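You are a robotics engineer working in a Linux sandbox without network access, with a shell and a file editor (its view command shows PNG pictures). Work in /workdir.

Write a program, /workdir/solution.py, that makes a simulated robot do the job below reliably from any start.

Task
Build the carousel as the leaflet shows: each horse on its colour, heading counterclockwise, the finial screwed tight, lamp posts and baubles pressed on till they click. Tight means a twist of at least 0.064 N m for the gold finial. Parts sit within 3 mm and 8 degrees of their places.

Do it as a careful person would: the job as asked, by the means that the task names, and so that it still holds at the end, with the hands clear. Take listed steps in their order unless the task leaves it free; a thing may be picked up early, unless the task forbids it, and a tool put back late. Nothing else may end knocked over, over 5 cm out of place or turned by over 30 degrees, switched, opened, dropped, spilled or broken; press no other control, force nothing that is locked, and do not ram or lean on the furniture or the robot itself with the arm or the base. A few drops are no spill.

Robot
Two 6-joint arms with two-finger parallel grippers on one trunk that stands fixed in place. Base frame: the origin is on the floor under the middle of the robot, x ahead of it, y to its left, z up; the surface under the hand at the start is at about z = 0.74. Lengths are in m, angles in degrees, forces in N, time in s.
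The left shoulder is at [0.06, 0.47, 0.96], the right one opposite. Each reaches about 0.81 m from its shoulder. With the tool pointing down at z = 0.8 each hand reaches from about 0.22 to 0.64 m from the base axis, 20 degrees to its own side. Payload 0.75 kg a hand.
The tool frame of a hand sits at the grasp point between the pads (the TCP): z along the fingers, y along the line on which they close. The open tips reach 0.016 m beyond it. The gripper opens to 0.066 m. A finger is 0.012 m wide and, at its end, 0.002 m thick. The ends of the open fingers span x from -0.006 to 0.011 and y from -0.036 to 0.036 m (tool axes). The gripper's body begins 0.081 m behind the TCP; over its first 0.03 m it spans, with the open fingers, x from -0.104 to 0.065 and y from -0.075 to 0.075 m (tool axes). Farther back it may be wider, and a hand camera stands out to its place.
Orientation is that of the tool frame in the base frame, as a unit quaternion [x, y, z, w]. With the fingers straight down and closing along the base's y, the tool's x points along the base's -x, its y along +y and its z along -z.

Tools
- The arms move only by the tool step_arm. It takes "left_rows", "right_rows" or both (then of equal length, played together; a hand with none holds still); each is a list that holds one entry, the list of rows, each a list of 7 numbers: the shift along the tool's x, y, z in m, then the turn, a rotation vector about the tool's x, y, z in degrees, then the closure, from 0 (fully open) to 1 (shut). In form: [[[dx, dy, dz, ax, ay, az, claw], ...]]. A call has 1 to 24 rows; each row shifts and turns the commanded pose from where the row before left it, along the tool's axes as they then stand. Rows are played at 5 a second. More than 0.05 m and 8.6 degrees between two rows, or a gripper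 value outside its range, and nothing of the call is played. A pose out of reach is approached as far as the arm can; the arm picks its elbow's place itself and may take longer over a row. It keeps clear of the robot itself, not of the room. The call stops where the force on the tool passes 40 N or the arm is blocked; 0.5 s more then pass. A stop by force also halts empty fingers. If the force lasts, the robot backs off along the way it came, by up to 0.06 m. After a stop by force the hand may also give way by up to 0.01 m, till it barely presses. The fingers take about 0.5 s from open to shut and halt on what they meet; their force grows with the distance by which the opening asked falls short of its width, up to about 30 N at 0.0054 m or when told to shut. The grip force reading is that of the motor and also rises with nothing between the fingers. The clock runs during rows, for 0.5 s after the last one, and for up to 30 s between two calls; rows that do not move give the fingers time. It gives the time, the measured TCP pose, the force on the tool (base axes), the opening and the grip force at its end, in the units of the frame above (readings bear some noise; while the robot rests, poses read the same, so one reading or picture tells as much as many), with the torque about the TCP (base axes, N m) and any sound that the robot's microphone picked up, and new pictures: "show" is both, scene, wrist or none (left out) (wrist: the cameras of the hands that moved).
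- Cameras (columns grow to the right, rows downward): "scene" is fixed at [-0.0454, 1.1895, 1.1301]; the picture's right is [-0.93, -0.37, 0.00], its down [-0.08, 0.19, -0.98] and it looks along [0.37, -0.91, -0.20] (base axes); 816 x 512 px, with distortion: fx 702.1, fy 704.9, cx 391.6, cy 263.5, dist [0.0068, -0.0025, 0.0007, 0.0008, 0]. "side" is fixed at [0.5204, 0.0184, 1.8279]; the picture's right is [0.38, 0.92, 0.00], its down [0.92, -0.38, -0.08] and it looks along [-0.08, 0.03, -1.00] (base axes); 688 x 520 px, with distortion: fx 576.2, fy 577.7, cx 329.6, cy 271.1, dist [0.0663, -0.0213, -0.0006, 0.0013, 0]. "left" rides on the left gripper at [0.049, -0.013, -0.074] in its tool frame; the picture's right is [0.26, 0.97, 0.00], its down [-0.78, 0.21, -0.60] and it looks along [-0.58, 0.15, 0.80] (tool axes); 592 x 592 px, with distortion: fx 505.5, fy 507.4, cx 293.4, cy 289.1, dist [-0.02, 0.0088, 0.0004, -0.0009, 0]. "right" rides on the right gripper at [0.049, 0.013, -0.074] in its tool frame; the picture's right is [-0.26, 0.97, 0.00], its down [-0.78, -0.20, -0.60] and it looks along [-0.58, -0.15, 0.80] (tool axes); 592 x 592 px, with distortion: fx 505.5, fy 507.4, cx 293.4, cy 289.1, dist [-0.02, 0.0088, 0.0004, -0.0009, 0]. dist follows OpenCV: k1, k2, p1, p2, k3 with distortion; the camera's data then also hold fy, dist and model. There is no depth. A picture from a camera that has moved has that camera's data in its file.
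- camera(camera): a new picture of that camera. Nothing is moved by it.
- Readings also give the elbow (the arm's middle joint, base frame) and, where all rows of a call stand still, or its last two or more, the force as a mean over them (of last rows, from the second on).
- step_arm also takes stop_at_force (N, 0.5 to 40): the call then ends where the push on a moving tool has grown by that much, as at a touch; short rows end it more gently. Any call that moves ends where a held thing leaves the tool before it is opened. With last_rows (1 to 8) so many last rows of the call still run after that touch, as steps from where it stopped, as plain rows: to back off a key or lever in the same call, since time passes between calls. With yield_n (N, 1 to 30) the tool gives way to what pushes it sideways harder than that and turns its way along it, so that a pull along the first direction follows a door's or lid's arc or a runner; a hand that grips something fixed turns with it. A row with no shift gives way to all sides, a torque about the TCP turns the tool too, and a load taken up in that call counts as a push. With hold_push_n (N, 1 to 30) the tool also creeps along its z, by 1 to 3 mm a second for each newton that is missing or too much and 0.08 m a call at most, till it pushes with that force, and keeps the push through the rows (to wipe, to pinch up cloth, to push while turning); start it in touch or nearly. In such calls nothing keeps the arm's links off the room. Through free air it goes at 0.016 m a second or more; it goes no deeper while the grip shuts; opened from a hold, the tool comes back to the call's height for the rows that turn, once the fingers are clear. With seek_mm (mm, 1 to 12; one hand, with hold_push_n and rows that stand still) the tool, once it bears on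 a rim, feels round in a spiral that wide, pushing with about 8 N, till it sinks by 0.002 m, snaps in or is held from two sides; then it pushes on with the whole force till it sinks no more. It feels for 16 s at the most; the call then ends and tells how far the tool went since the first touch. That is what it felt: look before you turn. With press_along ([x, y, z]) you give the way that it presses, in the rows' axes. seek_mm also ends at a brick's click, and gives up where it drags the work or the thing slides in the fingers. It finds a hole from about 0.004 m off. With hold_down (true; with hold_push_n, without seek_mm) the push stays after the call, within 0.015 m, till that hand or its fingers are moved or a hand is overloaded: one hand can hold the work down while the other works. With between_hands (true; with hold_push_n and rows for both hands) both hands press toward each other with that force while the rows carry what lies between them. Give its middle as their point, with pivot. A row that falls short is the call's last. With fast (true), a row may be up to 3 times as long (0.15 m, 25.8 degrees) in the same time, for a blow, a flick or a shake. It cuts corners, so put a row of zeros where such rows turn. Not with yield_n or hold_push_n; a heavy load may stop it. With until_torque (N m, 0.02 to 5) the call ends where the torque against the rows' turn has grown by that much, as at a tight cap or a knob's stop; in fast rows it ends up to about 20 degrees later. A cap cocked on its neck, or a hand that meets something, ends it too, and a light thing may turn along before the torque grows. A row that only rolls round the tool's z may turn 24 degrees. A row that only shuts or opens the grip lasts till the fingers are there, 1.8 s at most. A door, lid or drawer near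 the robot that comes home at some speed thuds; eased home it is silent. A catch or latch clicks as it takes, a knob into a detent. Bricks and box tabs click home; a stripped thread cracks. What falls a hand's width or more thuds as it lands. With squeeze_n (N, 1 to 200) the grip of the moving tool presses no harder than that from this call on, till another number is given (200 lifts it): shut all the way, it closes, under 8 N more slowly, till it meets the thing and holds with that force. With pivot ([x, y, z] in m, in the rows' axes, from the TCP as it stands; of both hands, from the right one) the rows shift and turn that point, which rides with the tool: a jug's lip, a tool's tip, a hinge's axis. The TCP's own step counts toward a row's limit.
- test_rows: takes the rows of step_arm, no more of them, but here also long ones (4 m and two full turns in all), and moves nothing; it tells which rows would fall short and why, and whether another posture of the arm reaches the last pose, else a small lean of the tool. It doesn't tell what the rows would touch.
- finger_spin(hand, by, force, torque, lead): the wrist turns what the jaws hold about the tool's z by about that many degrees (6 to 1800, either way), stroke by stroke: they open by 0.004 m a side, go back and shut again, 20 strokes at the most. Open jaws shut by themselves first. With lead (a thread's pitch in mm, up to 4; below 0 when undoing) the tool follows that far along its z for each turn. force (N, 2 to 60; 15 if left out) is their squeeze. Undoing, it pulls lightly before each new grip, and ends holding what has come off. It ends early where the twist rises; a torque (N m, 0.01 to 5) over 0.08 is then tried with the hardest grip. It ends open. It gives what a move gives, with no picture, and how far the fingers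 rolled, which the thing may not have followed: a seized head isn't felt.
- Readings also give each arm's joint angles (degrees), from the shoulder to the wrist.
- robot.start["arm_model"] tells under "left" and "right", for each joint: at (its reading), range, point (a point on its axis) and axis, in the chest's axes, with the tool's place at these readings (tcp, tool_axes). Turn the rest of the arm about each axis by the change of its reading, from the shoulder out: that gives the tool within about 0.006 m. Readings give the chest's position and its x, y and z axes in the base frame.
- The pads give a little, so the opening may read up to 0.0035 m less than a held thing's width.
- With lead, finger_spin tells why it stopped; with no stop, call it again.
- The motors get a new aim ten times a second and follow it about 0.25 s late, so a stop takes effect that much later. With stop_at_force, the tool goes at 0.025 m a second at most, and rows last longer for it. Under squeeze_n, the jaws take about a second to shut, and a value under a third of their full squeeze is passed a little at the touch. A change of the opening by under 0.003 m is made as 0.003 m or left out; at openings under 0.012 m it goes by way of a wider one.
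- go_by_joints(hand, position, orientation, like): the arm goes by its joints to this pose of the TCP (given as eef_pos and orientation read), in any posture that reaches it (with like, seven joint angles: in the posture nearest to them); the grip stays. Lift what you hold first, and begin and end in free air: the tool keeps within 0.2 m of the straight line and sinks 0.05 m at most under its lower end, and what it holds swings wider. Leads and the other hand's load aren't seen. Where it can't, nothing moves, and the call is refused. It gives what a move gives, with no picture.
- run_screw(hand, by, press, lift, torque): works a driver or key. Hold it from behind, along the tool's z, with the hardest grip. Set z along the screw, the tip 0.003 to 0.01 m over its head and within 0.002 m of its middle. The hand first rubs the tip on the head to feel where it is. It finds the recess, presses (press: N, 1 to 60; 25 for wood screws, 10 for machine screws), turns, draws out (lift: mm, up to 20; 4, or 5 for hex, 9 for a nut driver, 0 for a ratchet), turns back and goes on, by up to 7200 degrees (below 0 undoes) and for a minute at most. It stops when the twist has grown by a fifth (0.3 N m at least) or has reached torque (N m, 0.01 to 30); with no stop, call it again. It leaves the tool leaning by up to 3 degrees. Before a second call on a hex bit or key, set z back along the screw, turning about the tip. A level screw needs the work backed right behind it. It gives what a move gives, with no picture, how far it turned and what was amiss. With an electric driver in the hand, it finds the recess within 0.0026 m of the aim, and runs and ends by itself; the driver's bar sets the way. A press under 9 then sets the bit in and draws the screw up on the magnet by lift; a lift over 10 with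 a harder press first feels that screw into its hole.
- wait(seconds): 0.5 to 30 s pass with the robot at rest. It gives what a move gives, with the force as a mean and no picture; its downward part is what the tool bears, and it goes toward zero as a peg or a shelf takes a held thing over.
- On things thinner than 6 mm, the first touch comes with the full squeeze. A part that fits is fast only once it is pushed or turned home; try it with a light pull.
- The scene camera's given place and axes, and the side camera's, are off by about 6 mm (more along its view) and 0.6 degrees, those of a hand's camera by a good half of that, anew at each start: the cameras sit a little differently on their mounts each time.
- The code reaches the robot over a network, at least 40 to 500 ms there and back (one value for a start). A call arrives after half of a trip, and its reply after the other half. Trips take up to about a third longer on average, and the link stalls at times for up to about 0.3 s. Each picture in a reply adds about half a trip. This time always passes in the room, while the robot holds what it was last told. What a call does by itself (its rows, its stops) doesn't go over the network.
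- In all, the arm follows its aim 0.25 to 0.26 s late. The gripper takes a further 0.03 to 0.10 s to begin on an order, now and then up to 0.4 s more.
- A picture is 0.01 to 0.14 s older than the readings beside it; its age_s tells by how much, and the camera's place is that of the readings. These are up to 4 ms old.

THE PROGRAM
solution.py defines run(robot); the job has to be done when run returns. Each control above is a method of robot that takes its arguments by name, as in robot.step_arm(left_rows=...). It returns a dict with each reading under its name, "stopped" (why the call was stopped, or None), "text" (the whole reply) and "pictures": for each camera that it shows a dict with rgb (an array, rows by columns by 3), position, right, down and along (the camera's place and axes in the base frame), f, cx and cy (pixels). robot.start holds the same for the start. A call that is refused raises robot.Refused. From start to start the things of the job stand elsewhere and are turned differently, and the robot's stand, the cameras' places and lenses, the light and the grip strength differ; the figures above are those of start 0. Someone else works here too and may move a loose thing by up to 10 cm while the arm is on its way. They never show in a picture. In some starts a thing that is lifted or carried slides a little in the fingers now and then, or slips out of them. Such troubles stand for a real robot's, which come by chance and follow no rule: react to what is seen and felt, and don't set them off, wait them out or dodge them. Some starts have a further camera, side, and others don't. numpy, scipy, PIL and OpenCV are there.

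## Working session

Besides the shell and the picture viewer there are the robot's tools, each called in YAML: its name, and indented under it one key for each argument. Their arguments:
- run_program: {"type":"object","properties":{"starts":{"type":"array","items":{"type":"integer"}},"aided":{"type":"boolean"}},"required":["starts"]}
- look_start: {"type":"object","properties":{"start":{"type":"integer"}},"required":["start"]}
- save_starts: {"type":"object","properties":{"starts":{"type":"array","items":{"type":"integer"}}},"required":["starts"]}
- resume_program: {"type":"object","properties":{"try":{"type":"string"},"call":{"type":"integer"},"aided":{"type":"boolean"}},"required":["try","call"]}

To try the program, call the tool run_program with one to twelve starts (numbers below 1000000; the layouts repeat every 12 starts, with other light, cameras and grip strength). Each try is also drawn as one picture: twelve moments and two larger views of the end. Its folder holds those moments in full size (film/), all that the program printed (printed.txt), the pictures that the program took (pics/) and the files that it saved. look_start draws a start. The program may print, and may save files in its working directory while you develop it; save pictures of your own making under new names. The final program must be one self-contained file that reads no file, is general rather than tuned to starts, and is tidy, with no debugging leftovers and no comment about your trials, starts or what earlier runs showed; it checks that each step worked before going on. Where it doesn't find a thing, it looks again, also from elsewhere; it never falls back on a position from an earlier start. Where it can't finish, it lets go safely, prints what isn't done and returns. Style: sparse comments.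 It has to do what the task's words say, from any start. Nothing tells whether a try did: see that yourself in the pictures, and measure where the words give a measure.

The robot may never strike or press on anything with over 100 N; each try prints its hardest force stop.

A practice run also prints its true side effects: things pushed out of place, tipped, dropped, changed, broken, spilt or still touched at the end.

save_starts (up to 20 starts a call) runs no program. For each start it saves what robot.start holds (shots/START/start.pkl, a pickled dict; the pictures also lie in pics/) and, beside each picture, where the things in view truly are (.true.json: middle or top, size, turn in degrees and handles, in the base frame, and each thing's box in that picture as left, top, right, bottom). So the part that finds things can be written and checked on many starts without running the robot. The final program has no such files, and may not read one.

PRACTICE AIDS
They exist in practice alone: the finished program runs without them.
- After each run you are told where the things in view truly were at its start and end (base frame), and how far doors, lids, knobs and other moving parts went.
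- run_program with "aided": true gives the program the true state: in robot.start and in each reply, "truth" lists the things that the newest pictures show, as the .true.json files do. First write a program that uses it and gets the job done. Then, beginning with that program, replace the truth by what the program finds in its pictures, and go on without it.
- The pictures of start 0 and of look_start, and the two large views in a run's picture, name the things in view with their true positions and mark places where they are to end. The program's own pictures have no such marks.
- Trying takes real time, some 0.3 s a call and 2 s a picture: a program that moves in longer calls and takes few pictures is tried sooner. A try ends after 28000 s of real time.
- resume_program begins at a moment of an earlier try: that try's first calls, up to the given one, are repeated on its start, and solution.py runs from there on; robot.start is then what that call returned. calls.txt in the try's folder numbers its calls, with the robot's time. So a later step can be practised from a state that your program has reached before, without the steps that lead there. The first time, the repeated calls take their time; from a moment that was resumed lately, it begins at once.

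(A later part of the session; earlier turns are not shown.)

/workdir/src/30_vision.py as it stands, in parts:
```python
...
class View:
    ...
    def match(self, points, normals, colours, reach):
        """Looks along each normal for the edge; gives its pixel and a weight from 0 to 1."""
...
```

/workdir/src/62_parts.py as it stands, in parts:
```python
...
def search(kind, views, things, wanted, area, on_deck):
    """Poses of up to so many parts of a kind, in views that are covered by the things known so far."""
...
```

View /workdir/dev/v/m.png

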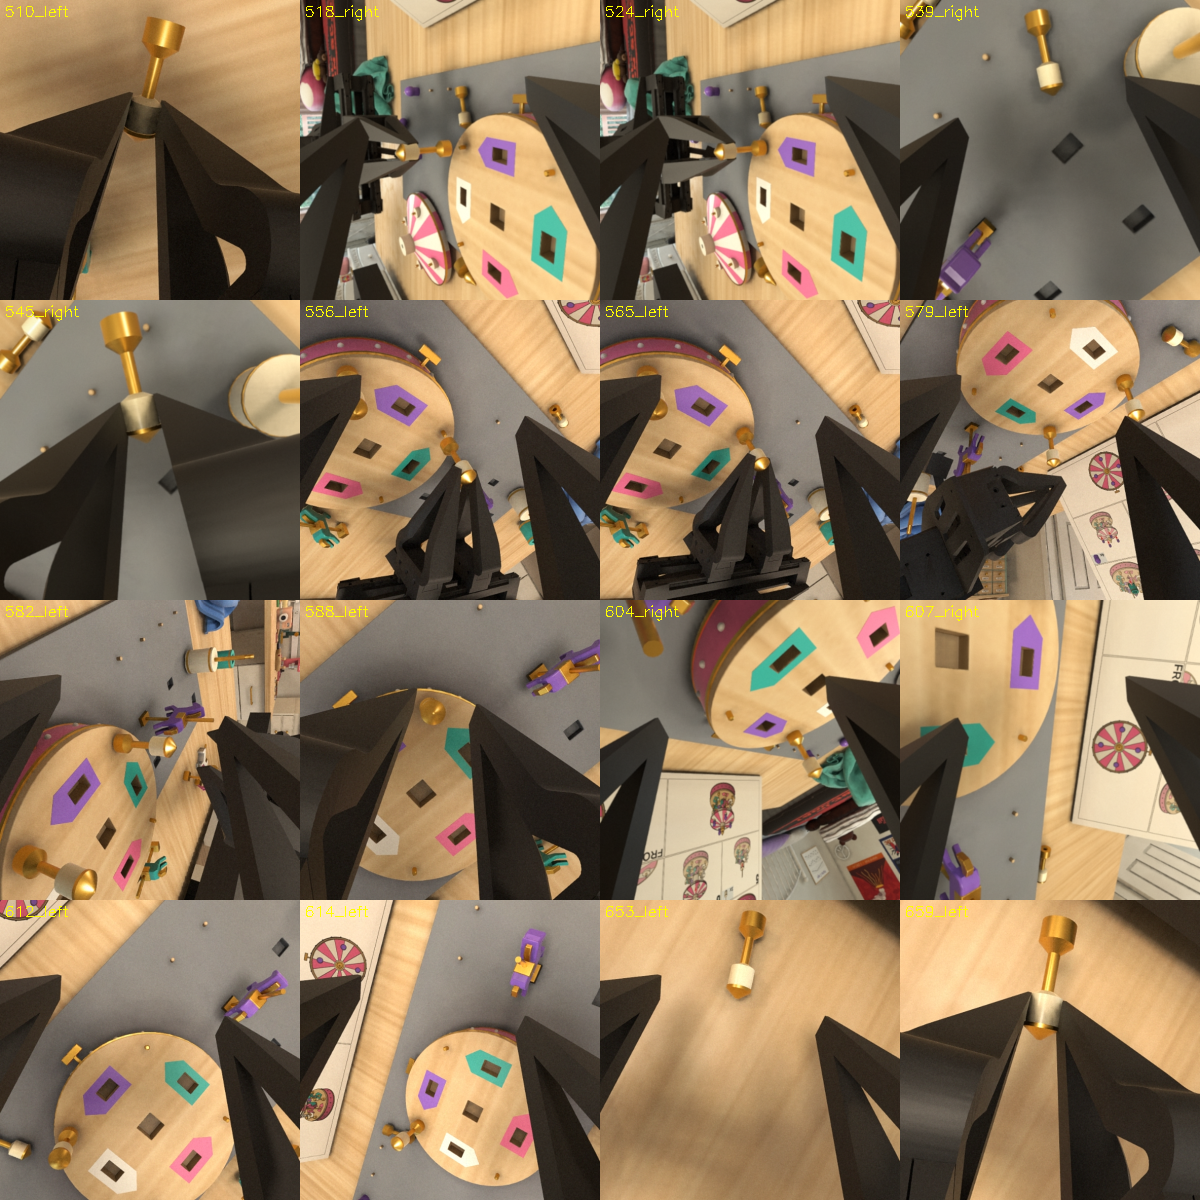

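```bash
cd /workdir/dev; cat > t122.py <<'EOF'
import glob,re,sys,numpy as np
tot=0;fail=0
for f in sorted(glob.glob('/workdir/runs/%s/out.txt'%sys.argv[1])):
    cur=[];kind=None;s='';mode='h';bad=False;g=0
    for l in open(f):
        m=re.match(r'# step \d+ (\w+)',l)
        if m: kind=m[1];mode='h'
        if kind!='post': continue
        if l.startswith('# thumb'): mode='T'
        if l.startswith('# pinch'): mode='P'
        m=re.match(r'# (?:line_up ->|astride \w+) az (\S+) lean (\S+) roll \S+ (\w+)',l)
        if m: lu=int(m[2])
        m=re.match(r'\d+ t\d+ (\w+)/n3 (.) op([\d.]+) g(\d+) F\[(.*?)\]',l)
        if m:
            if m[1]=='press': cur.append(np.array(m[5].split(),float)); g=max(g,int(m[4])); op=m[3]
        if l.startswith('# press ->'):
            ok='+1' in l; z=float(re.search(r'z-floor (\S+)',l)[1])
            if cur: s+=' %s%s[l%d n%d F%d z%.1f%s]'%(mode,'+' if ok else 'X',lu,len(cur),max(c[2] for c in cur),z,' op'+op if not ok else '')
            tot+=mode=='h'; fail+=mode=='h' and not ok; bad|=not ok; cur=[]
    if bad or len(sys.argv)>2: print(f.split('/')[3][9:],'g%d'%g,s)
print(tot,fail)
EOF
python3 t122.py '03[3789]_*'
```

```text
141 g32  h+[l41 n3 F16 z1.0] h+[l40 n4 F19 z0.3] hX[l77 n5 F20 z-0.7 op11.6] T+[l77 n5 F20 z-5.3] h+[l40 n4 F20 z-0.7]
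143 g34  h+[l53 n2 F13 z2.1] h+[l38 n2 F14 z1.8] hX[l38 n6 F18 z2.8 op12.6] T+[l38 n4 F18 z6.4] h+[l61 n3 F16 z2.2]
146 g28  hX[l78 n6 F17 z2.5 op11.7] T+[l78 n3 F15 z6.3] h+[l89 n5 F17 z-1.8] h+[l53 n5 F18 z2.0] h+[l39 n5 F18 z0.9]
147 g33  h+[l46 n4 F19 z2.2] hX[l48 n6 F20 z1.9 op12.6] T+[l48 n5 F21 z5.8] h+[l40 n4 F20 z1.8] h+[l39 n5 F15 z2.5]
151 g33  h+[l55 n3 F16 z2.7] h+[l62 n3 F17 z2.6] hX[l57 n6 F18 z2.6 op12.7] T+[l57 n5 F22 z6.9] h+[l40 n4 F21 z1.1]
154 g34  hX[l47 n5 F22 z-2.9 op12.5] T+[l47 n5 F22 z6.5] h+[l54 n3 F15 z2.4] h+[l53 n4 F19 z2.4] hX[l45 n6 F19 z-0.8 op11.7] T+[l45 n4 F20 z8.8]
156 g34  h+[l24 n5 F16 z1.2] h+[l38 n5 F25 z1.4] h+[l47 n4 F18 z1.1] hX[l61 n6 F21 z1.9 op12.6] T+[l61 n6 F27 z7.3]
157 g34  h+[l62 n3 F15 z3.5] h+[l47 n5 F22 z2.0] h+[l40 n4 F21 z2.3] hX[l79 n6 F19 z2.3 op11.5] T+[l79 n2 F11 z9.4]
163 g26  h+[l78 n5 F20 z2.2] h+[l61 n5 F20 z-3.7] h+[l60 n2 F15 z2.1] hX[l40 n4 F20 z-1.0 op12.9] T+[l40 n5 F23 z7.4]
167 g28  h+[l53 n3 F14 z2.4] hX[l38 n6 F19 z2.3 op12.8] T+[l38 n5 F23 z6.4] h+[l39 n4 F18 z1.1] h+[l53 n4 F18 z2.0]
168 g34  hX[l39 n6 F18 z2.5 op12.5] T+[l39 n5 F24 z6.9] h+[l61 n3 F14 z1.0] h+[l38 n2 F13 z2.0] h+[l44 n6 F16 z1.6]
192 12
```

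```bash
cd /workdir/dev; python3 t122.py '03[12]_*' | cut -c1-330; python3 t122.py '027_*' | cut -c1-330;  python3 t122.py '039_*' all | cut -c1-200
```

```text
120 g28  hX[l38 n5 F20 z-0.5 op12.7] T+[l38 n4 F16 z6.7] h+[l47 n6 F18 z-8.0] h+[l78 n4 F18 z5.1] h+[l39 n4 F15 z3.9]
95 1
26 g28  hX[l47 n7 F27 z-0.3 op12.6] T+[l47 n50 F40 z7.2] h+[l49 n6 F23 z3.4] h+[l62 n4 F22 z3.0] h+[l45 n2 F17 z4.3]
31 g32  h+[l54 n3 F19 z4.3] h+[l61 n2 F13 z1.9] h+[l54 n3 F15 z3.7] hX[l40 n5 F18 z-4.3 op11.4] T+[l40 n15 F38 z6.2]
35 g34  h+[l38 n4 F21 z3.3] h+[l38 n2 F18 z4.4] h+[l61 n3 F18 z3.4] hX[l46 n12 F13 z4.2 op11.8] h+[l0 n1 F15 z4.3]
41 3
168 g34  hX[l39 n6 F18 z2.5 op12.5] T+[l39 n5 F24 z6.9] h+[l61 n3 F14 z1.0] h+[l38 n2 F13 z2.0] h+[l44 n6 F16 z1.6]
169 g24  h+[l78 n3 F13 z2.2] h+[l45 n3 F19 z2.0] h+[l53 n1 F12 z2.3] h+[l78 n5 F20 z1.9]
170 g34  h+[l38 n4 F21 z2.4] h+[l90 n4 F16 z2.4] h+[l51 n2 F13 z2.0] h+[l39 n3 F18 z1.5]
171 g33  h+[l25 n3 F19 z1.9] h+[l47 n5 F20 z1.8] h+[l40 n1 F15 z1.4] h+[l41 n3 F17 z3.2]
172 g33  h+[l53 n3 F17 z2.5] h+[l39 n2 F14 z2.3] h+[l54 n4 F19 z2.1] h+[l40 n2 F14 z1.2]
173 g26  h+[l46 n4 F19 z2.7] h+[l77 n4 F15 z2.4] h+[l46 n1 F13 z2.3] h+[l79 n5 F20 z2.9]
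174 g26  h+[l78 n3 F17 z2.9] h+[l79 n5 F19 z2.0] h+[l61 n3 F18 z2.4] h+[l62 n3 F16 z2.9]
175 g34  h+[l52 n2 F14 z2.3] h+[l62 n3 F17 z1.0] h+[l61 n5 F17 z1.9] h+[l40 n2 F14 z2.2]
176 g29  h+[l77 n3 F16 z2.4] h+[l79 n3 F13 z2.6] h+[l33 n2 F15 z1.6] h+[l46 n2 F15 z1.7]
177 g26  h+[l39 n4 F14 z2.5] h+[l46 n3 F16 z0.8] h+[l79 n3 F14 z2.6] h+[l89 n3 F16 z2.0]
178 g33  h+[l47 n2 F14 z0.6] h+[l53 n5 F24 z2.8] h+[l45 n5 F21 z2.1] h+[l52 n4 F16 z1.5]
179 g33  h+[l61 n4 F17 z1.9] h+[l38 n2 F18 z1.4] h+[l39 n6 F16 z1.9] h+[l79 n4 F18 z2.5]
48 1
```

```bash
cd /workdir; cmp solution.py solution_040.py && echo same; wc solution.py; python3 -m py_compile solution.py && echo compiles; grep -n "open(\|pickle\|truth\|imwrite\|np.load\|\.save" solution.py; grep -n "#" solution.py | head -80
```

```text
same
  2556  16108 128211 solution.py
compiles
34:# ---------------------------------------------------------------- geometry
114:# ---------------------------------------------------------------- shapes (given in mm)
299:# ---------------------------------------------------------------- pictures
301:# Colour and its share, then middle and spread of log(r/g), log(b/g) and log brightness, with the tray as neutral grey.
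553:# ---------------------------------------------------------------- arms
567:# Spread of the joint zeros, of the camera on its bracket and of the shoulder's place beside the deck.
863:# ---------------------------------------------------------------- room to move
1050:# ---------------------------------------------------------------- finding the deck
1090:# ---------------------------------------------------------------- finding the parts
1117:# The squat parts look much the same however they are turned about these points.
1323:# ---------------------------------------------------------------- grips
1517:# ---------------------------------------------------------------- pushing parts out of corners
1620:# ---------------------------------------------------------------- the bench as the robot knows it
1869:# ---------------------------------------------------------------- picking up and putting down
2046:# ---------------------------------------------------------------- fitting parts
2344:# ---------------------------------------------------------------- the leaflet
2347:# The canopy is set a little ahead, as screwing the finial down takes it along.
2349:# The kind of part, the kind that carries it and its pose on that.
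2538:            # The fingers work between the horses for the columns, so these are checked again before they are roofed in.
```

```bash
cd /workdir; ls; ls src; cat src/85_fitting.py
```

```text
__pycache__
build.py
dev
mont.py
pics
runs
shots
solution.py
solution_030.py
solution_040.py
src
src_bak10
src_bak11
src_bak12
src_bak13
src_bak14
src_bak15
src_bak16
src_bak17
src_bak18
src_bak5
src_bak7
src_bak8
src_bak9
start0
v
10_core.py
20_shapes.py
30_vision.py
40_arm.py
50_room.py
60_deck.py
62_parts.py
64_grips.py
66_raking.py
70_bench.py
80_hands.py
85_fitting.py
90_builder.py

# ---------------------------------------------------------------- fitting parts

AIM_SPOTS = combos(*[np.arange(-2, 2.01, 0.1) * MM] * 2).T
TENON_TURNS = np.array([0, 0, 3, -3, 5.5, -5.5]) * DEG
PINCH_FORCES, THUMB_FORCES = (6, 9, 12, 15, 18, 18), np.minimum(np.arange(6, 48, 3), 28)
THUMB_BITE, THREAD = 8.4 * MM, 6 * MM
FINIAL_OPENING, FINIAL_SQUEEZE, FINIAL_TORQUE = FINIAL.width + FINGER_ROOM, 20, 0.09


class Seat:
    """The place of a part on the deck, or on the part that carries it."""

    def __init__(self, offset, carrier=None):
        self.offset, self.carrier = offset, carrier

    @property
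    def base(self):
        return (self.carrier.shape, self.carrier.pose) if self.carrier else DECK_IN_PLACE

    @property
    def pose(self):
        return self.base[1] @ self.offset


class Fitter(Hands):
    """Sets parts into their seats with one hand while the other hand's camera watches."""

    def watch_posts(self, watcher, points):
        """Postures from which the free arm's camera sees these points, their costs and the costs of pairing them."""
        worker, middle = self.other(watcher), points.mean(0)
        drops = np.linspace(0, worker.part.kind.mouth + LINE_UP, 3) if worker.part else [0]
        hanging = [(shape, raised(pose, -drop)) for shape, pose in limbs(worker) + burden(worker) for drop in drops]
        terrain = Terrain(self.scenery, self.things(), hanging)
        q, sights, cost = viewpoints(watcher, middle, (0.15, 0.18, 0.22, 0.27), terrain, 22 * MM)
        eyes, blockers = (watcher.tool(q) @ watcher.mount)[:, :3, 3], self.things() + limbs(worker)
        hidden = np.mean([cast(p, unit(eyes - p), blockers)[0] < norm(eyes - p, axis=1) for p in points], 0)
        cost = 0.3 * cost + 8 * hidden + 10 * norm(eyes - middle, axis=1) + 8 * (sights[:, 2] + 0.5) ** 2
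        level = unit(sights[:, :2])
        return q, cost, 4 * (level @ level.T) ** 2 + 0.1 * norm(q - q[:, None], axis=2)

    def witness(self, watcher):
        view = watcher.look()
        view.screens += limbs(self.other(watcher))[:3]
        view.cover([])
        return view

    def place_canopy(self, canopy, pose):
        for part in (*self.those(FITTED, BAUBLE), canopy):
            part.pose = pose @ inv(canopy.pose) @ part.pose

    def register(self, views, seat):
        """Sets the poses of these views right by the thing that bears the seat."""
        if seat.carrier and seat.carrier.kind is CANOPY:
            pose, quality = self.measure(seat.carrier, seat.carrier.pose, views, (1, 1, 0.3, 1, 1, 5))
            if quality < 0.25:
                raise Trouble("the canopy is not to be seen in its place")
            self.place_canopy(seat.carrier, pose)
        shape, pose = seat.base
        others = [thing for thing in self.things() if thing[0] is not shape] + sum(map(burden, self.arms), [])
        stiffness = np.diag(np.repeat([1 / (1.5 * MM), 1 / (0.5 * DEG)], 3) ** 2)
        for view in views:
            seen = fit_shape(shape, pose, [view], lambda p: (stiffness, gap(p, pose)), others, (10, 6, 4, 3, 2, 2))[0]
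            view.pose = pose @ inv(seen) @ view.pose
            view.screens = [(screen, pose @ inv(seen) @ place) for screen, place in view.screens]
        return views

    def watch(self, watcher, points, seat):
        """Two views of these points from different sides."""
        self.open_wide(watcher)
        q, cost, pairing = self.watch_posts(watcher, points)
        partners = (cost + pairing).min(1, initial=np.inf)
        first = self.move_to_best(watcher, q, cost + partners + 1e-3 * norm(q - watcher.q, axis=1))
        view = self.witness(watcher)
        self.move_to_best(watcher, q, cost + pairing[first])
        return self.register([view, self.witness(watcher)], seat)

    def approach(self, arm, seat):
        kind = arm.part.kind
        cost, _, goal = best_pose(arm, seat.pose[None], self.terrain(), 2 * MM, rise=kind.mouth + LINE_UP)
        if not np.isfinite(cost):
            raise Trouble(f"the {kind.name} cannot be brought to its place in this grip")
        self.hover(arm, raised(goal, kind.mouth) @ inv(arm.hold))

    def line_up(self, arm, seat):
        """Holds the part just over its seat and has the other hand measure how it sits; gives its goal."""
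        part, mouth = arm.part, arm.part.kind.mouth
        arm.glide(raised(facing(part.kind.period, arm.held(), seat.pose), mouth + LINE_UP) @ inv(arm.hold))
        views = self.watch(self.other(arm), apply(seat.pose, [(0, 0, mouth + z * MM) for z in (0, 12, 24)]), seat)
        if not self.refit_hold(arm, views, lambda start: self.measure(part, start, views)):
            raise Trouble(f"the {part.kind.name} does not sit well in the hand")
        if part.kind in COLUMNS:
            arm.hold = inv(arm.tool()) @ self.square_up(part, arm.held(), views)
        return facing(part.kind.period, arm.held(), seat.pose)

    def peck(self, arm, goal):
        """Sets the part lightly on the likeliest spots, one after the other, till it sinks in.

        The finial is set down only once, as its thread could catch on the way to the next spot."""
        kind, foot = arm.part.kind, arm.hold[:3, 3]
        mouth, depth = raised(goal, kind.mouth), np.clip(0.45 * kind.mouth, 2.8 * MM, 4.5 * MM)
        bite = min(0.76 * depth, 0.6 * kind.mouth)
        arm.poise(raised(mouth, 4 * MM) @ inv(arm.hold), foot, 0.8 * MM, 3)
        odds, drift = bell(AIM_SPOTS, 0.5 * MM), np.zeros(2)
        for angle in [0] if kind is FINIAL else TENON_TURNS * (kind in COLUMNS):
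            spot = AIM_SPOTS[cv2.GaussianBlur(odds.reshape(41, 41), (0, 0), 3).argmax()]
            arm.land(shift(*spot - drift, -depth) @ mouth @ turn(Z, angle) @ inv(arm.hold))
            offset = (arm.held() - mouth)[:3, 3]
            if -bite - 0.2 * MM < offset[2] < 2.2 * MM - depth:
                arm.play([arm.aim + arm.give(1.5 * DOWN, foot)] * 2)
            if (arm.held() - mouth)[2, 3] < -bite:
                return True
            drift += 0.4 * (offset[:2] - spot)
            odds *= 1 - 0.9 * bell(AIM_SPOTS - offset[:2], 0.33 * MM)
        return False

    def enter(self, arm, seat):
        """Gets the part into its seat, as far as it goes without force; gives the pose that it has when home."""
        kind = arm.part.kind
        self.approach(arm, seat)
        for _ in range(6):
            goal = self.line_up(arm, seat)
            if norm(gap(arm.held(), goal)[3:]) > 7 * DEG:
                arm.lift(LINE_UP)
                self.approach(arm, seat)
            elif self.peck(arm, goal):
                views, held = self.register([self.witness(self.other(arm))], seat), arm.held()
                pose, quality = refine(kind, held, views, self.things(), anchored(kind, held, (1, 1, 3, 4, 4, 1)))
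                goal = facing(0, held, shift(*(held - goal)[:2, 3]) @ goal)
                entered = quality > 0.3 and (pose - seat.pose)[2, 3] < max(kind.mouth - 1.2 * MM, 1.2 * MM)
                if entered and self.sink(arm, goal):
                    return goal
        raise Trouble(f"the {kind.name} does not go in")

    def sink(self, arm, goal):
        """Slides a part down into its seat; False if it sticks."""
        for height in np.arange(0, arm.part.kind.mouth, 12 * MM)[::-1]:
            arm.glide(raised(goal, height) @ inv(arm.hold), pace=4 * MM)
            if (arm.held() - goal)[2, 3] > height + 12 * MM:
                break
        arm.play([arm.aim + arm.give(2 * DOWN, arm.hold[:3, 3])] * 2)
        return (arm.held() - goal)[2, 3] < 5 * MM

    def clicked(self):
        return any(arm.clicked for arm in self.arms)

    def hush(self):
        for arm in self.arms:
            arm.clicked = False

    def press(self, arm, point, floor, forces, centring):
        """Presses with a point of the tool, force after force, till there is a click or it sinks to the place `floor`.

        `centring` is the share of its sideways drift that is made good each time, so that a tall part does not jam."""
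        aim = arm.aim
        with suppress(Trouble):
            for force in forces:
                offset = apply(arm.tool(), [point])[0] - floor
                if self.clicked() or offset[2] < 0:
                    break
                aim = aim + centring * (arm.joints(shift(*-offset[:2]) @ arm.tool(), arm.q) - arm.q)
                arm.play([aim + arm.give(force * DOWN, point)] * 2)

    def reach_for(self, arm, part, tool):
        """Brings a hand over its pose at a fitted part; gives that pose as the hand's own camera finds it."""
        arm.rest(2, part.kind.width + FINGER_ROOM)
        self.hover(arm, tool)
        seen, quality = self.measure(part, part.pose, [self.witness(arm)], (2, 2, 0.7, 1, 1, 1))
        return shift(*(seen - part.pose)[:3, 3] * (quality > 0.35)) @ tool

    def thumb(self, post):
        """Presses on a lamp post's top with the fingertips."""
        top, opening = raised(post.pose, 2 * post.shape.middle[2] - MM), POST.width - THUMB_BITE
        corners = shift(*PAD_END) @ shift(-5.5 * MM * np.clip(SLANTS / (25 * DEG), -1, 1))
        tools = top @ SPINS @ inv(corners @ turn(Y, np.pi - SLANTS))[:, None]
        costs = np.array([effort(arm, tools, self.terrain(post), opening) for arm in self.arms]) + 3 * SLANT_COSTS[:, None]
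        if not np.isfinite(costs.min()):
            raise Trouble("no hand gets at the top of the lamp post")
        side, slant, spin = np.unravel_index(costs.argmin(), costs.shape)
        arm, point = self.arms[side], corners[slant, :3, 3]
        tool = self.reach_for(arm, post, tools[slant, spin])
        arm.rest(4, opening)
        arm.poise(raised(tool, 6 * MM), point, 0.8 * MM)
        arm.land(raised(tool, -3 * MM))
        self.press(arm, point, apply(tool, [point])[0] + 10 * MM * DOWN, THUMB_FORCES, 1)
        arm.slacken()
        arm.lift(HOVER)

    def view_of(self, part, seat):
        watcher = max(self.arms, key=lambda arm: norm(arm.tool()[:2, 3] - part.pose[:2, 3]))
        return self.watch(watcher, apply(part.pose, part.shape.points[:5]), seat)

    def inspect(self, part, seat):
        """Measures a part that has been let go; gives how far it is from its seat, as a nudge."""
        views = self.view_of(part, seat)
        part.pose, quality = self.measure(part, part.pose, views, (1.5, 1.5, 2, 4, 4, 5))
        if quality < 0.35:
            part.state = MISSING
            raise Trouble(f"the {part.kind.name} is not in its place")
        if part.kind is LOWER:
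            part.pose = self.square_up(part, part.pose, views)
        middle = shift(*part.shape.middle)
        return gap(facing(part.kind.period, part.pose, seat.pose) @ middle, part.pose @ middle)

    @contextmanager
    def astride(self, arm, tool, opening):
        """Brings the open fingers down about a fitted part, and afterwards takes them off it whatever has happened."""
        arm.rest(2, opening)
        self.hover(arm, tool)
        arm.poise(raised(tool, 8 * MM), PAD_END, 1.5 * MM, 3)
        arm.land(tool)
        arm.confirm(tool, 3 * MM)
        try:
            yield
        finally:
            arm.rest(2, opening, squeeze_n=200)
            arm.lift(HOVER)

    def grip_in_place(self, part):
        """The arm, the tool's pose and the opening with which to grip a fitted part."""
        cost, *grip = best_grip(part, self.arms, self.terrain(part), SLANT_COSTS[:, None], (np.inf, np.inf))
        if not np.isfinite(cost):
            raise Trouble(f"no hand gets at the {part.kind.name}")
        return grip

    def pinch(self, bauble):
        """Grips a bauble on its peg, in another way each time, and presses it down."""
        arm, tool, opening = self.grip_in_place(bauble)
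        foot = (inv(tool) @ bauble.pose)[:3, 3]
        tool = self.reach_for(arm, bauble, tool)
        with self.astride(arm, tool, opening):
            arm.rest(5, 0)
            self.press(arm, foot, apply(tool, [foot])[0] + 6 * MM * DOWN, PINCH_FORCES, 0)
            arm.slacken()
        arm.mishaps.append(arm.joints(tool))

    def true_up(self, lead, tolerance):
        """Turns the canopy lightly by its hub till it is square with the deck, but for this lead."""
        canopy = self.those(FITTED, CANOPY)[0]
        for _ in range(3):
            self.view_of(canopy, Seat(np.eye(4), canopy))
            angle = wrap(lead - np.arctan2(*canopy.pose[1::-1, 0]), CANOPY.period)
            if abs(angle) < tolerance:
                break
            arm, tool, opening = self.grip_in_place(canopy)
            with self.astride(arm, tool, opening):
                arm.rest(8, 0, squeeze_n=5)
                arm.glide(canopy.pose @ turn(Z, angle) @ inv(canopy.pose) @ tool)
            self.place_canopy(canopy, canopy.pose @ turn(Z, angle))

    def screw(self, finial, seat):
        """Turns the finial down till it withstands the torque."""
        terrain, home = self.terrain(finial), raised(upright(seat.pose), -THREAD)
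        arm, tools = max(((arm, longest_stroke(arm, raised(home, 2 * MM), hold, terrain))
                          for hold in holds(FINIAL)[::-1] for arm in self.arms), key=lambda stroke: len(stroke[1]))
        if len(tools) < 5:
            raise Trouble("no hand can turn the finial")
        with self.astride(arm, raised(tools[0], finial.pose[2, 3] - home[2, 3]), FINIAL_OPENING):
            self.wind(arm, finial, home, tools)

    def resistance(self, arm, tools):
        """Turns the hand through these poses; gives the mean torque that it then bears."""
        arm.glide(*tools)
        torques = [arm.wrench[5]]
        for _ in range(2):
            arm.rest()
            torques.append(arm.wrench[5])
        return np.mean(torques)

    def wind(self, arm, finial, home, tools):
        """Turns stroke by stroke, first with open fingers, till the torque twice in a row is well over that of free turning.

        The last strokes are short, as the fingers slide on the tight finial and would then lever it aside."""
        free, firm, short = [], 0, 0
        for count in range(8 * len(SPINS) // len(tools) + 40):
            pose, quality = self.measure(finial, finial.pose, [self.witness(arm)], (1.5, 1.5, 2, 2, 2, 2))
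            if quality < 0.35:
                raise Trouble("the finial is not to be seen")
            left, idle = np.clip(pose[2, 3] - home[2, 3], 0, THREAD), count < 3
            finial.pose, stroke = raised(home, left), raised(tools, left - MM)
            short += bool(short or left < 0.9 * MM)
            if not idle:
                arm.rest(4, 0, squeeze_n=FINIAL_SQUEEZE + max(short - 28, 0))
                if abs(arm.opening - 23 * MM) > 2.4 * MM:
                    raise Trouble("the fingers have missed the finial")
            torque = self.resistance(arm, stroke[1:4])
            firm = firm + 1 if not idle and torque > np.percentile(free, 70) + FINIAL_TORQUE else 0
            if firm >= 2 and left < 1.5 * MM:
                return
            if idle or not (short or firm):
                free.append(torque)
            if idle or short or firm:
                stroke = stroke[:4]
            arm.glide(*stroke[4:])
            arm.rest(2, FINIAL_OPENING, squeeze_n=200)
            arm.glide(*raised(stroke[::-1], MM))
        raise Trouble("the finial does not get tight")
```

```bash
cd /workdir; cat src/90_builder.py; cat dev/t122.py
```

```text
# ---------------------------------------------------------------- the leaflet

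QUARTERS = turn(Z, np.arange(4) * 90 * DEG)
# The canopy is set a little ahead, as screwing the finial down takes it along.
CANOPY_LEAD = 2.5 * DEG
# The kind of part, the kind that carries it and its pose on that.
STEPS = [*((POST, None, QUARTERS[k] @ shift(47 * MM, 47 * MM)) for k in (0, 3, 1, 2)),
         *((HORSES[k], None, QUARTERS[k] @ shift(48 * MM, 0, -10 * MM) @ QUARTERS[1]) for k in (0, 1, 3, 2)),
         (LOWER, None, shift(z=-10 * MM)),
         (UPPER, LOWER, shift(z=40 * MM)),
         (CANOPY, UPPER, shift(z=50 * MM) @ turn(Z, CANOPY_LEAD)),
         (FINIAL, CANOPY, shift(z=46 * MM + THREAD)),
         *((BAUBLE, CANOPY, QUARTERS[k] @ shift(54 * MM, 0, 21.7 * MM)) for k in (0, 1, 3, 2))]
AWKWARD = 7


def built_before(kind):
    """The (shape, pose) pairs of all that will stand when the last part of this kind is fetched."""
    last = max(index for index, step in enumerate(STEPS) if step[0] is kind)
    things, poses = [DECK_IN_PLACE], {None: np.eye(4)}
    for fitted, carrier, offset in STEPS[:last]:
        poses[fitted] = poses[carrier] @ offset
        things.append((fitted.shape, poses[fitted]))
    return things


class Builder(Fitter):
    """Works through the leaflet's steps."""

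    def __init__(self, robot):
        super().__init__(robot)
        self.done = 0

    def grip_cost(self, part, terrain=None):
        return best_grip(part, self.arms, terrain or self.terrain(part))[0]

    def move_aside(self, part):
        _, arm, tool, opening = best_grip(part, self.arms, self.terrain(part))
        if self.grasp(arm, part, tool, opening):
            self.set_aside(arm)

    def push(self, arm, stroke):
        """Lowers the part in the hand to one pose, slides it to another and back, and lifts it."""
        self.carry(arm, stroke[0])
        start, end = stroke @ inv(arm.hold)
        arm.poise(raised(start, 6 * MM), arm.hold[:3, 3], 1.5 * MM, 3)
        arm.land(start)
        arm.confirm(start, 4 * MM)
        arm.glide(end, pace=4 * MM)
        arm.glide(raised(start, MM), pace=8 * MM)
        arm.lift(HOVER)

    def rake(self, part):
        """Pushes a part that no hand gets at into the open, with the foot of a horse."""
        horses = [horse for horse in self.those(LOOSE, *HORSES) if horse is not part and self.grip_cost(horse) < AWKWARD]
        if not horses:
            raise Trouble(f"no hand gets at the {part.kind.name}")
        base = self.nearer(part.middle).base[:2, 3]
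        horse, arm = min(horses, key=lambda h: abs(norm(h.middle[:2] - base) - 0.45) - h.pose[2, 2]), None
        for _ in range(14):
            terrain = self.terrain(part, horse)
            strokes, shifts, costs = Raking(part, self.arms, terrain).pushes(horse.shape)
            totals = costs + [(efforts(horse.kind, stroke, self.arms, terrain, RELEASE_ROOM).mean(1)
                               + SLANT_COSTS[:, None]).min() for stroke in strokes]
            if not np.isfinite(totals).any():
                raise Trouble(f"the {part.kind.name} cannot be pushed")
            if arm:
                as_held = costs + effort(arm, strokes @ inv(arm.hold), terrain, arm.opening).mean(1)
                if as_held.min() < totals.min() + 3.5:
                    totals = as_held
                else:
                    self.set_aside(arm)
                    arm = None
            index = totals.argmin()
            arm = arm or self.fetch(horse, strokes[index])
            self.push(arm, strokes[index])
            part.pose, part.state = shift(*shifts[index]) @ part.pose, MISSING
            self.find()
            if part.state != LOOSE or self.grip_cost(part) < AWKWARD - 2:
                break
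        self.set_aside(arm)

    def open_up(self, part):
        """Makes a part easier to get at, by moving a neighbour that is in the way or else by raking it out."""
        neighbours = [p for p in self.those(LOOSE) if p is not part and self.grip_cost(p) < AWKWARD]
        cost, _, tool, opening = best_grip(part, self.arms, self.terrain(part, *neighbours))
        if cost < AWKWARD:
            blockers = [p for p in neighbours
                        if not Terrain(self.scenery - 1, [(p.shape, p.pose)]).clears(tool[None], opening, 5 * MM)]
        else:
            blockers = [p for p in neighbours if norm(p.middle - part.middle) < 0.1 and not p.moves]
        if blockers:
            self.move_aside(min(blockers, key=lambda p: norm(p.middle - part.middle)))
        else:
            self.rake(part)

    def make_way(self):
        """Brings those parts into the open that would be hard to get at once the carousel is growing."""
        for _ in range(24):
            shut_in = [part for part in self.those(LOOSE)
                       if part.kind not in (POST, *HORSES) and remote(part.middle, self.arms)
                       or self.grip_cost(part, Terrain(self.scenery, built_before(part.kind))) > AWKWARD]
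            if not shut_in:
                return
            cost, part = min(((self.grip_cost(part), part) for part in shut_in), key=lambda option: option[0])
            if cost < AWKWARD:
                self.move_aside(part)
            else:
                self.open_up(part)

    def choose(self, kind):
        """The loose part of this kind that is easiest to take."""
        for _ in range(4):
            parts = self.those(LOOSE, kind)
            if not parts:
                raise Trouble(f"no {kind.name} is to be found")
            cost, part = min(((self.grip_cost(part), part) for part in parts), key=lambda option: option[0])
            if np.isfinite(cost):
                return part
            self.open_up(part)
        raise Trouble(f"no hand gets at the {kind.name}")

    def set_in(self, kind, seat):
        """Fetches a part and leaves it in its seat."""
        part = self.choose(kind)
        if kind in COLUMNS:
            self.examine(part)
        arm = self.fetch(part, seat.pose[None])
        self.hush()
        goal = self.enter(arm, seat)
        if kind in (POST, BAUBLE):
            with suppress(NoWay):
                self.move(self.other(arm), PARKED)
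            self.press(arm, arm.hold[:3, 3], goal[:3, 3] + (3 if kind is POST else 6) * MM * DOWN, PINCH_FORCES,
                       0.6 * (kind is POST))
        self.let_go(arm, part, facing(kind.period, goal, seat.pose), FITTED)
        return part

    def step(self, kind, carrier, offset):
        """Does one step of the leaflet, or what is left of it, and checks it."""
        if kind is FINIAL:
            self.true_up(CANOPY_LEAD, 3 * DEG)
        seat = Seat(offset, carrier and self.those(FITTED, carrier)[0])
        there = [part for part in self.those(FITTED, kind) if norm((part.pose - seat.pose)[:3, 3]) < 0.02]
        part = there[0] if there else self.set_in(kind, seat)
        if kind in (POST, BAUBLE) and self.clicked():
            return
        miss = self.inspect(part, seat)
        if kind is CANOPY:
            miss[5] = 0
        if kind is FINIAL:
            miss[2] = max(miss[2], 0)
        if norm(miss[:3]) > 2.6 * MM or norm(miss[3:]) > 4.5 * DEG:
            part.state = LOOSE
            raise Trouble(f"the {kind.name} does not sit well")
        if kind is FINIAL:
            self.screw(part, seat)
        elif kind in (POST, BAUBLE):
            press_again = self.thumb if kind is POST else self.pinch
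            press_again(part)
            if not self.clicked():
                raise Trouble(f"the {kind.name} does not click")
            part.pose = seat.pose

    def withdraw(self):
        """Lifts the hands out of the work, empties them and takes them clear."""
        for arm in self.arms:
            if np.abs(arm.q - PARKED).max() > 6 * DEG:
                arm.lift(HOVER / 2 + (arm.part.kind.mouth if arm.part else 0))
        for arm in self.arms:
            if arm.part:
                self.set_aside(arm)
        for arm in sorted(self.arms, key=lambda arm: -norm(arm.tool()[:2, 3])):
            with suppress(NoWay):
                self.park(arm)

    def persist(self, job, *arguments, tries=12):
        for arm in self.arms:
            arm.mishaps = []
        for attempt in range(1, tries + 1):
            try:
                if attempt > 1:
                    self.withdraw()
                    self.find()
                return job(*arguments)
            except Trouble as trouble:
                print(f"Trouble: {trouble}.")
                if attempt == tries:
                    raise

    def build(self):
        self.survey()
        self.persist(self.make_way)
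        for step in STEPS:
            # The fingers work between the horses for the columns, so these are checked again before they are roofed in.
            rechecks = [earlier for earlier in STEPS if step[0] is CANOPY and earlier[0] in HORSES]
            for arguments in (*rechecks, step):
                self.persist(self.step, *arguments)
            self.done += 1
        self.persist(self.true_up, 0, 2 * DEG)


def run(robot):
    builder = Builder(robot)
    try:
        builder.build()
        outcome = "The carousel is built."
    except Exception as trouble:
        undone = [kind.name for kind, _, _ in STEPS[builder.done:]] or ["squaring the canopy with the deck"]
        outcome = f"Giving up: {trouble}. Not done: {', '.join(undone)}."
    with suppress(Trouble, robot.Refused):
        builder.persist(builder.withdraw, tries=3)
    print(outcome)
import glob,re,sys,numpy as np
tot=0;fail=0
for f in sorted(glob.glob('/workdir/runs/%s/out.txt'%sys.argv[1])):
    cur=[];kind=None;s='';mode='h';bad=False;g=0
    for l in open(f):
        m=re.match(r'# step \d+ (\w+)',l)
        if m: kind=m[1];mode='h'
        if kind!='post': continue
        if l.startswith('# thumb'): mode='T'
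        if l.startswith('# pinch'): mode='P'
        m=re.match(r'# (?:line_up ->|astride \w+) az (\S+) lean (\S+) roll \S+ (\w+)',l)
        if m: lu=int(m[2])
        m=re.match(r'\d+ t\d+ (\w+)/n3 (.) op([\d.]+) g(\d+) F\[(.*?)\]',l)
        if m:
            if m[1]=='press': cur.append(np.array(m[5].split(),float)); g=max(g,int(m[4])); op=m[3]
        if l.startswith('# press ->'):
            ok='+1' in l; z=float(re.search(r'z-floor (\S+)',l)[1])
            if cur: s+=' %s%s[l%d n%d F%d z%.1f%s]'%(mode,'+' if ok else 'X',lu,len(cur),max(c[2] for c in cur),z,' op'+op if not ok else '')
            tot+=mode=='h'; fail+=mode=='h' and not ok; bad|=not ok; cur=[]
    if bad or len(sys.argv)>2: print(f.split('/')[3][9:],'g%d'%g,s)
print(tot,fail)
```

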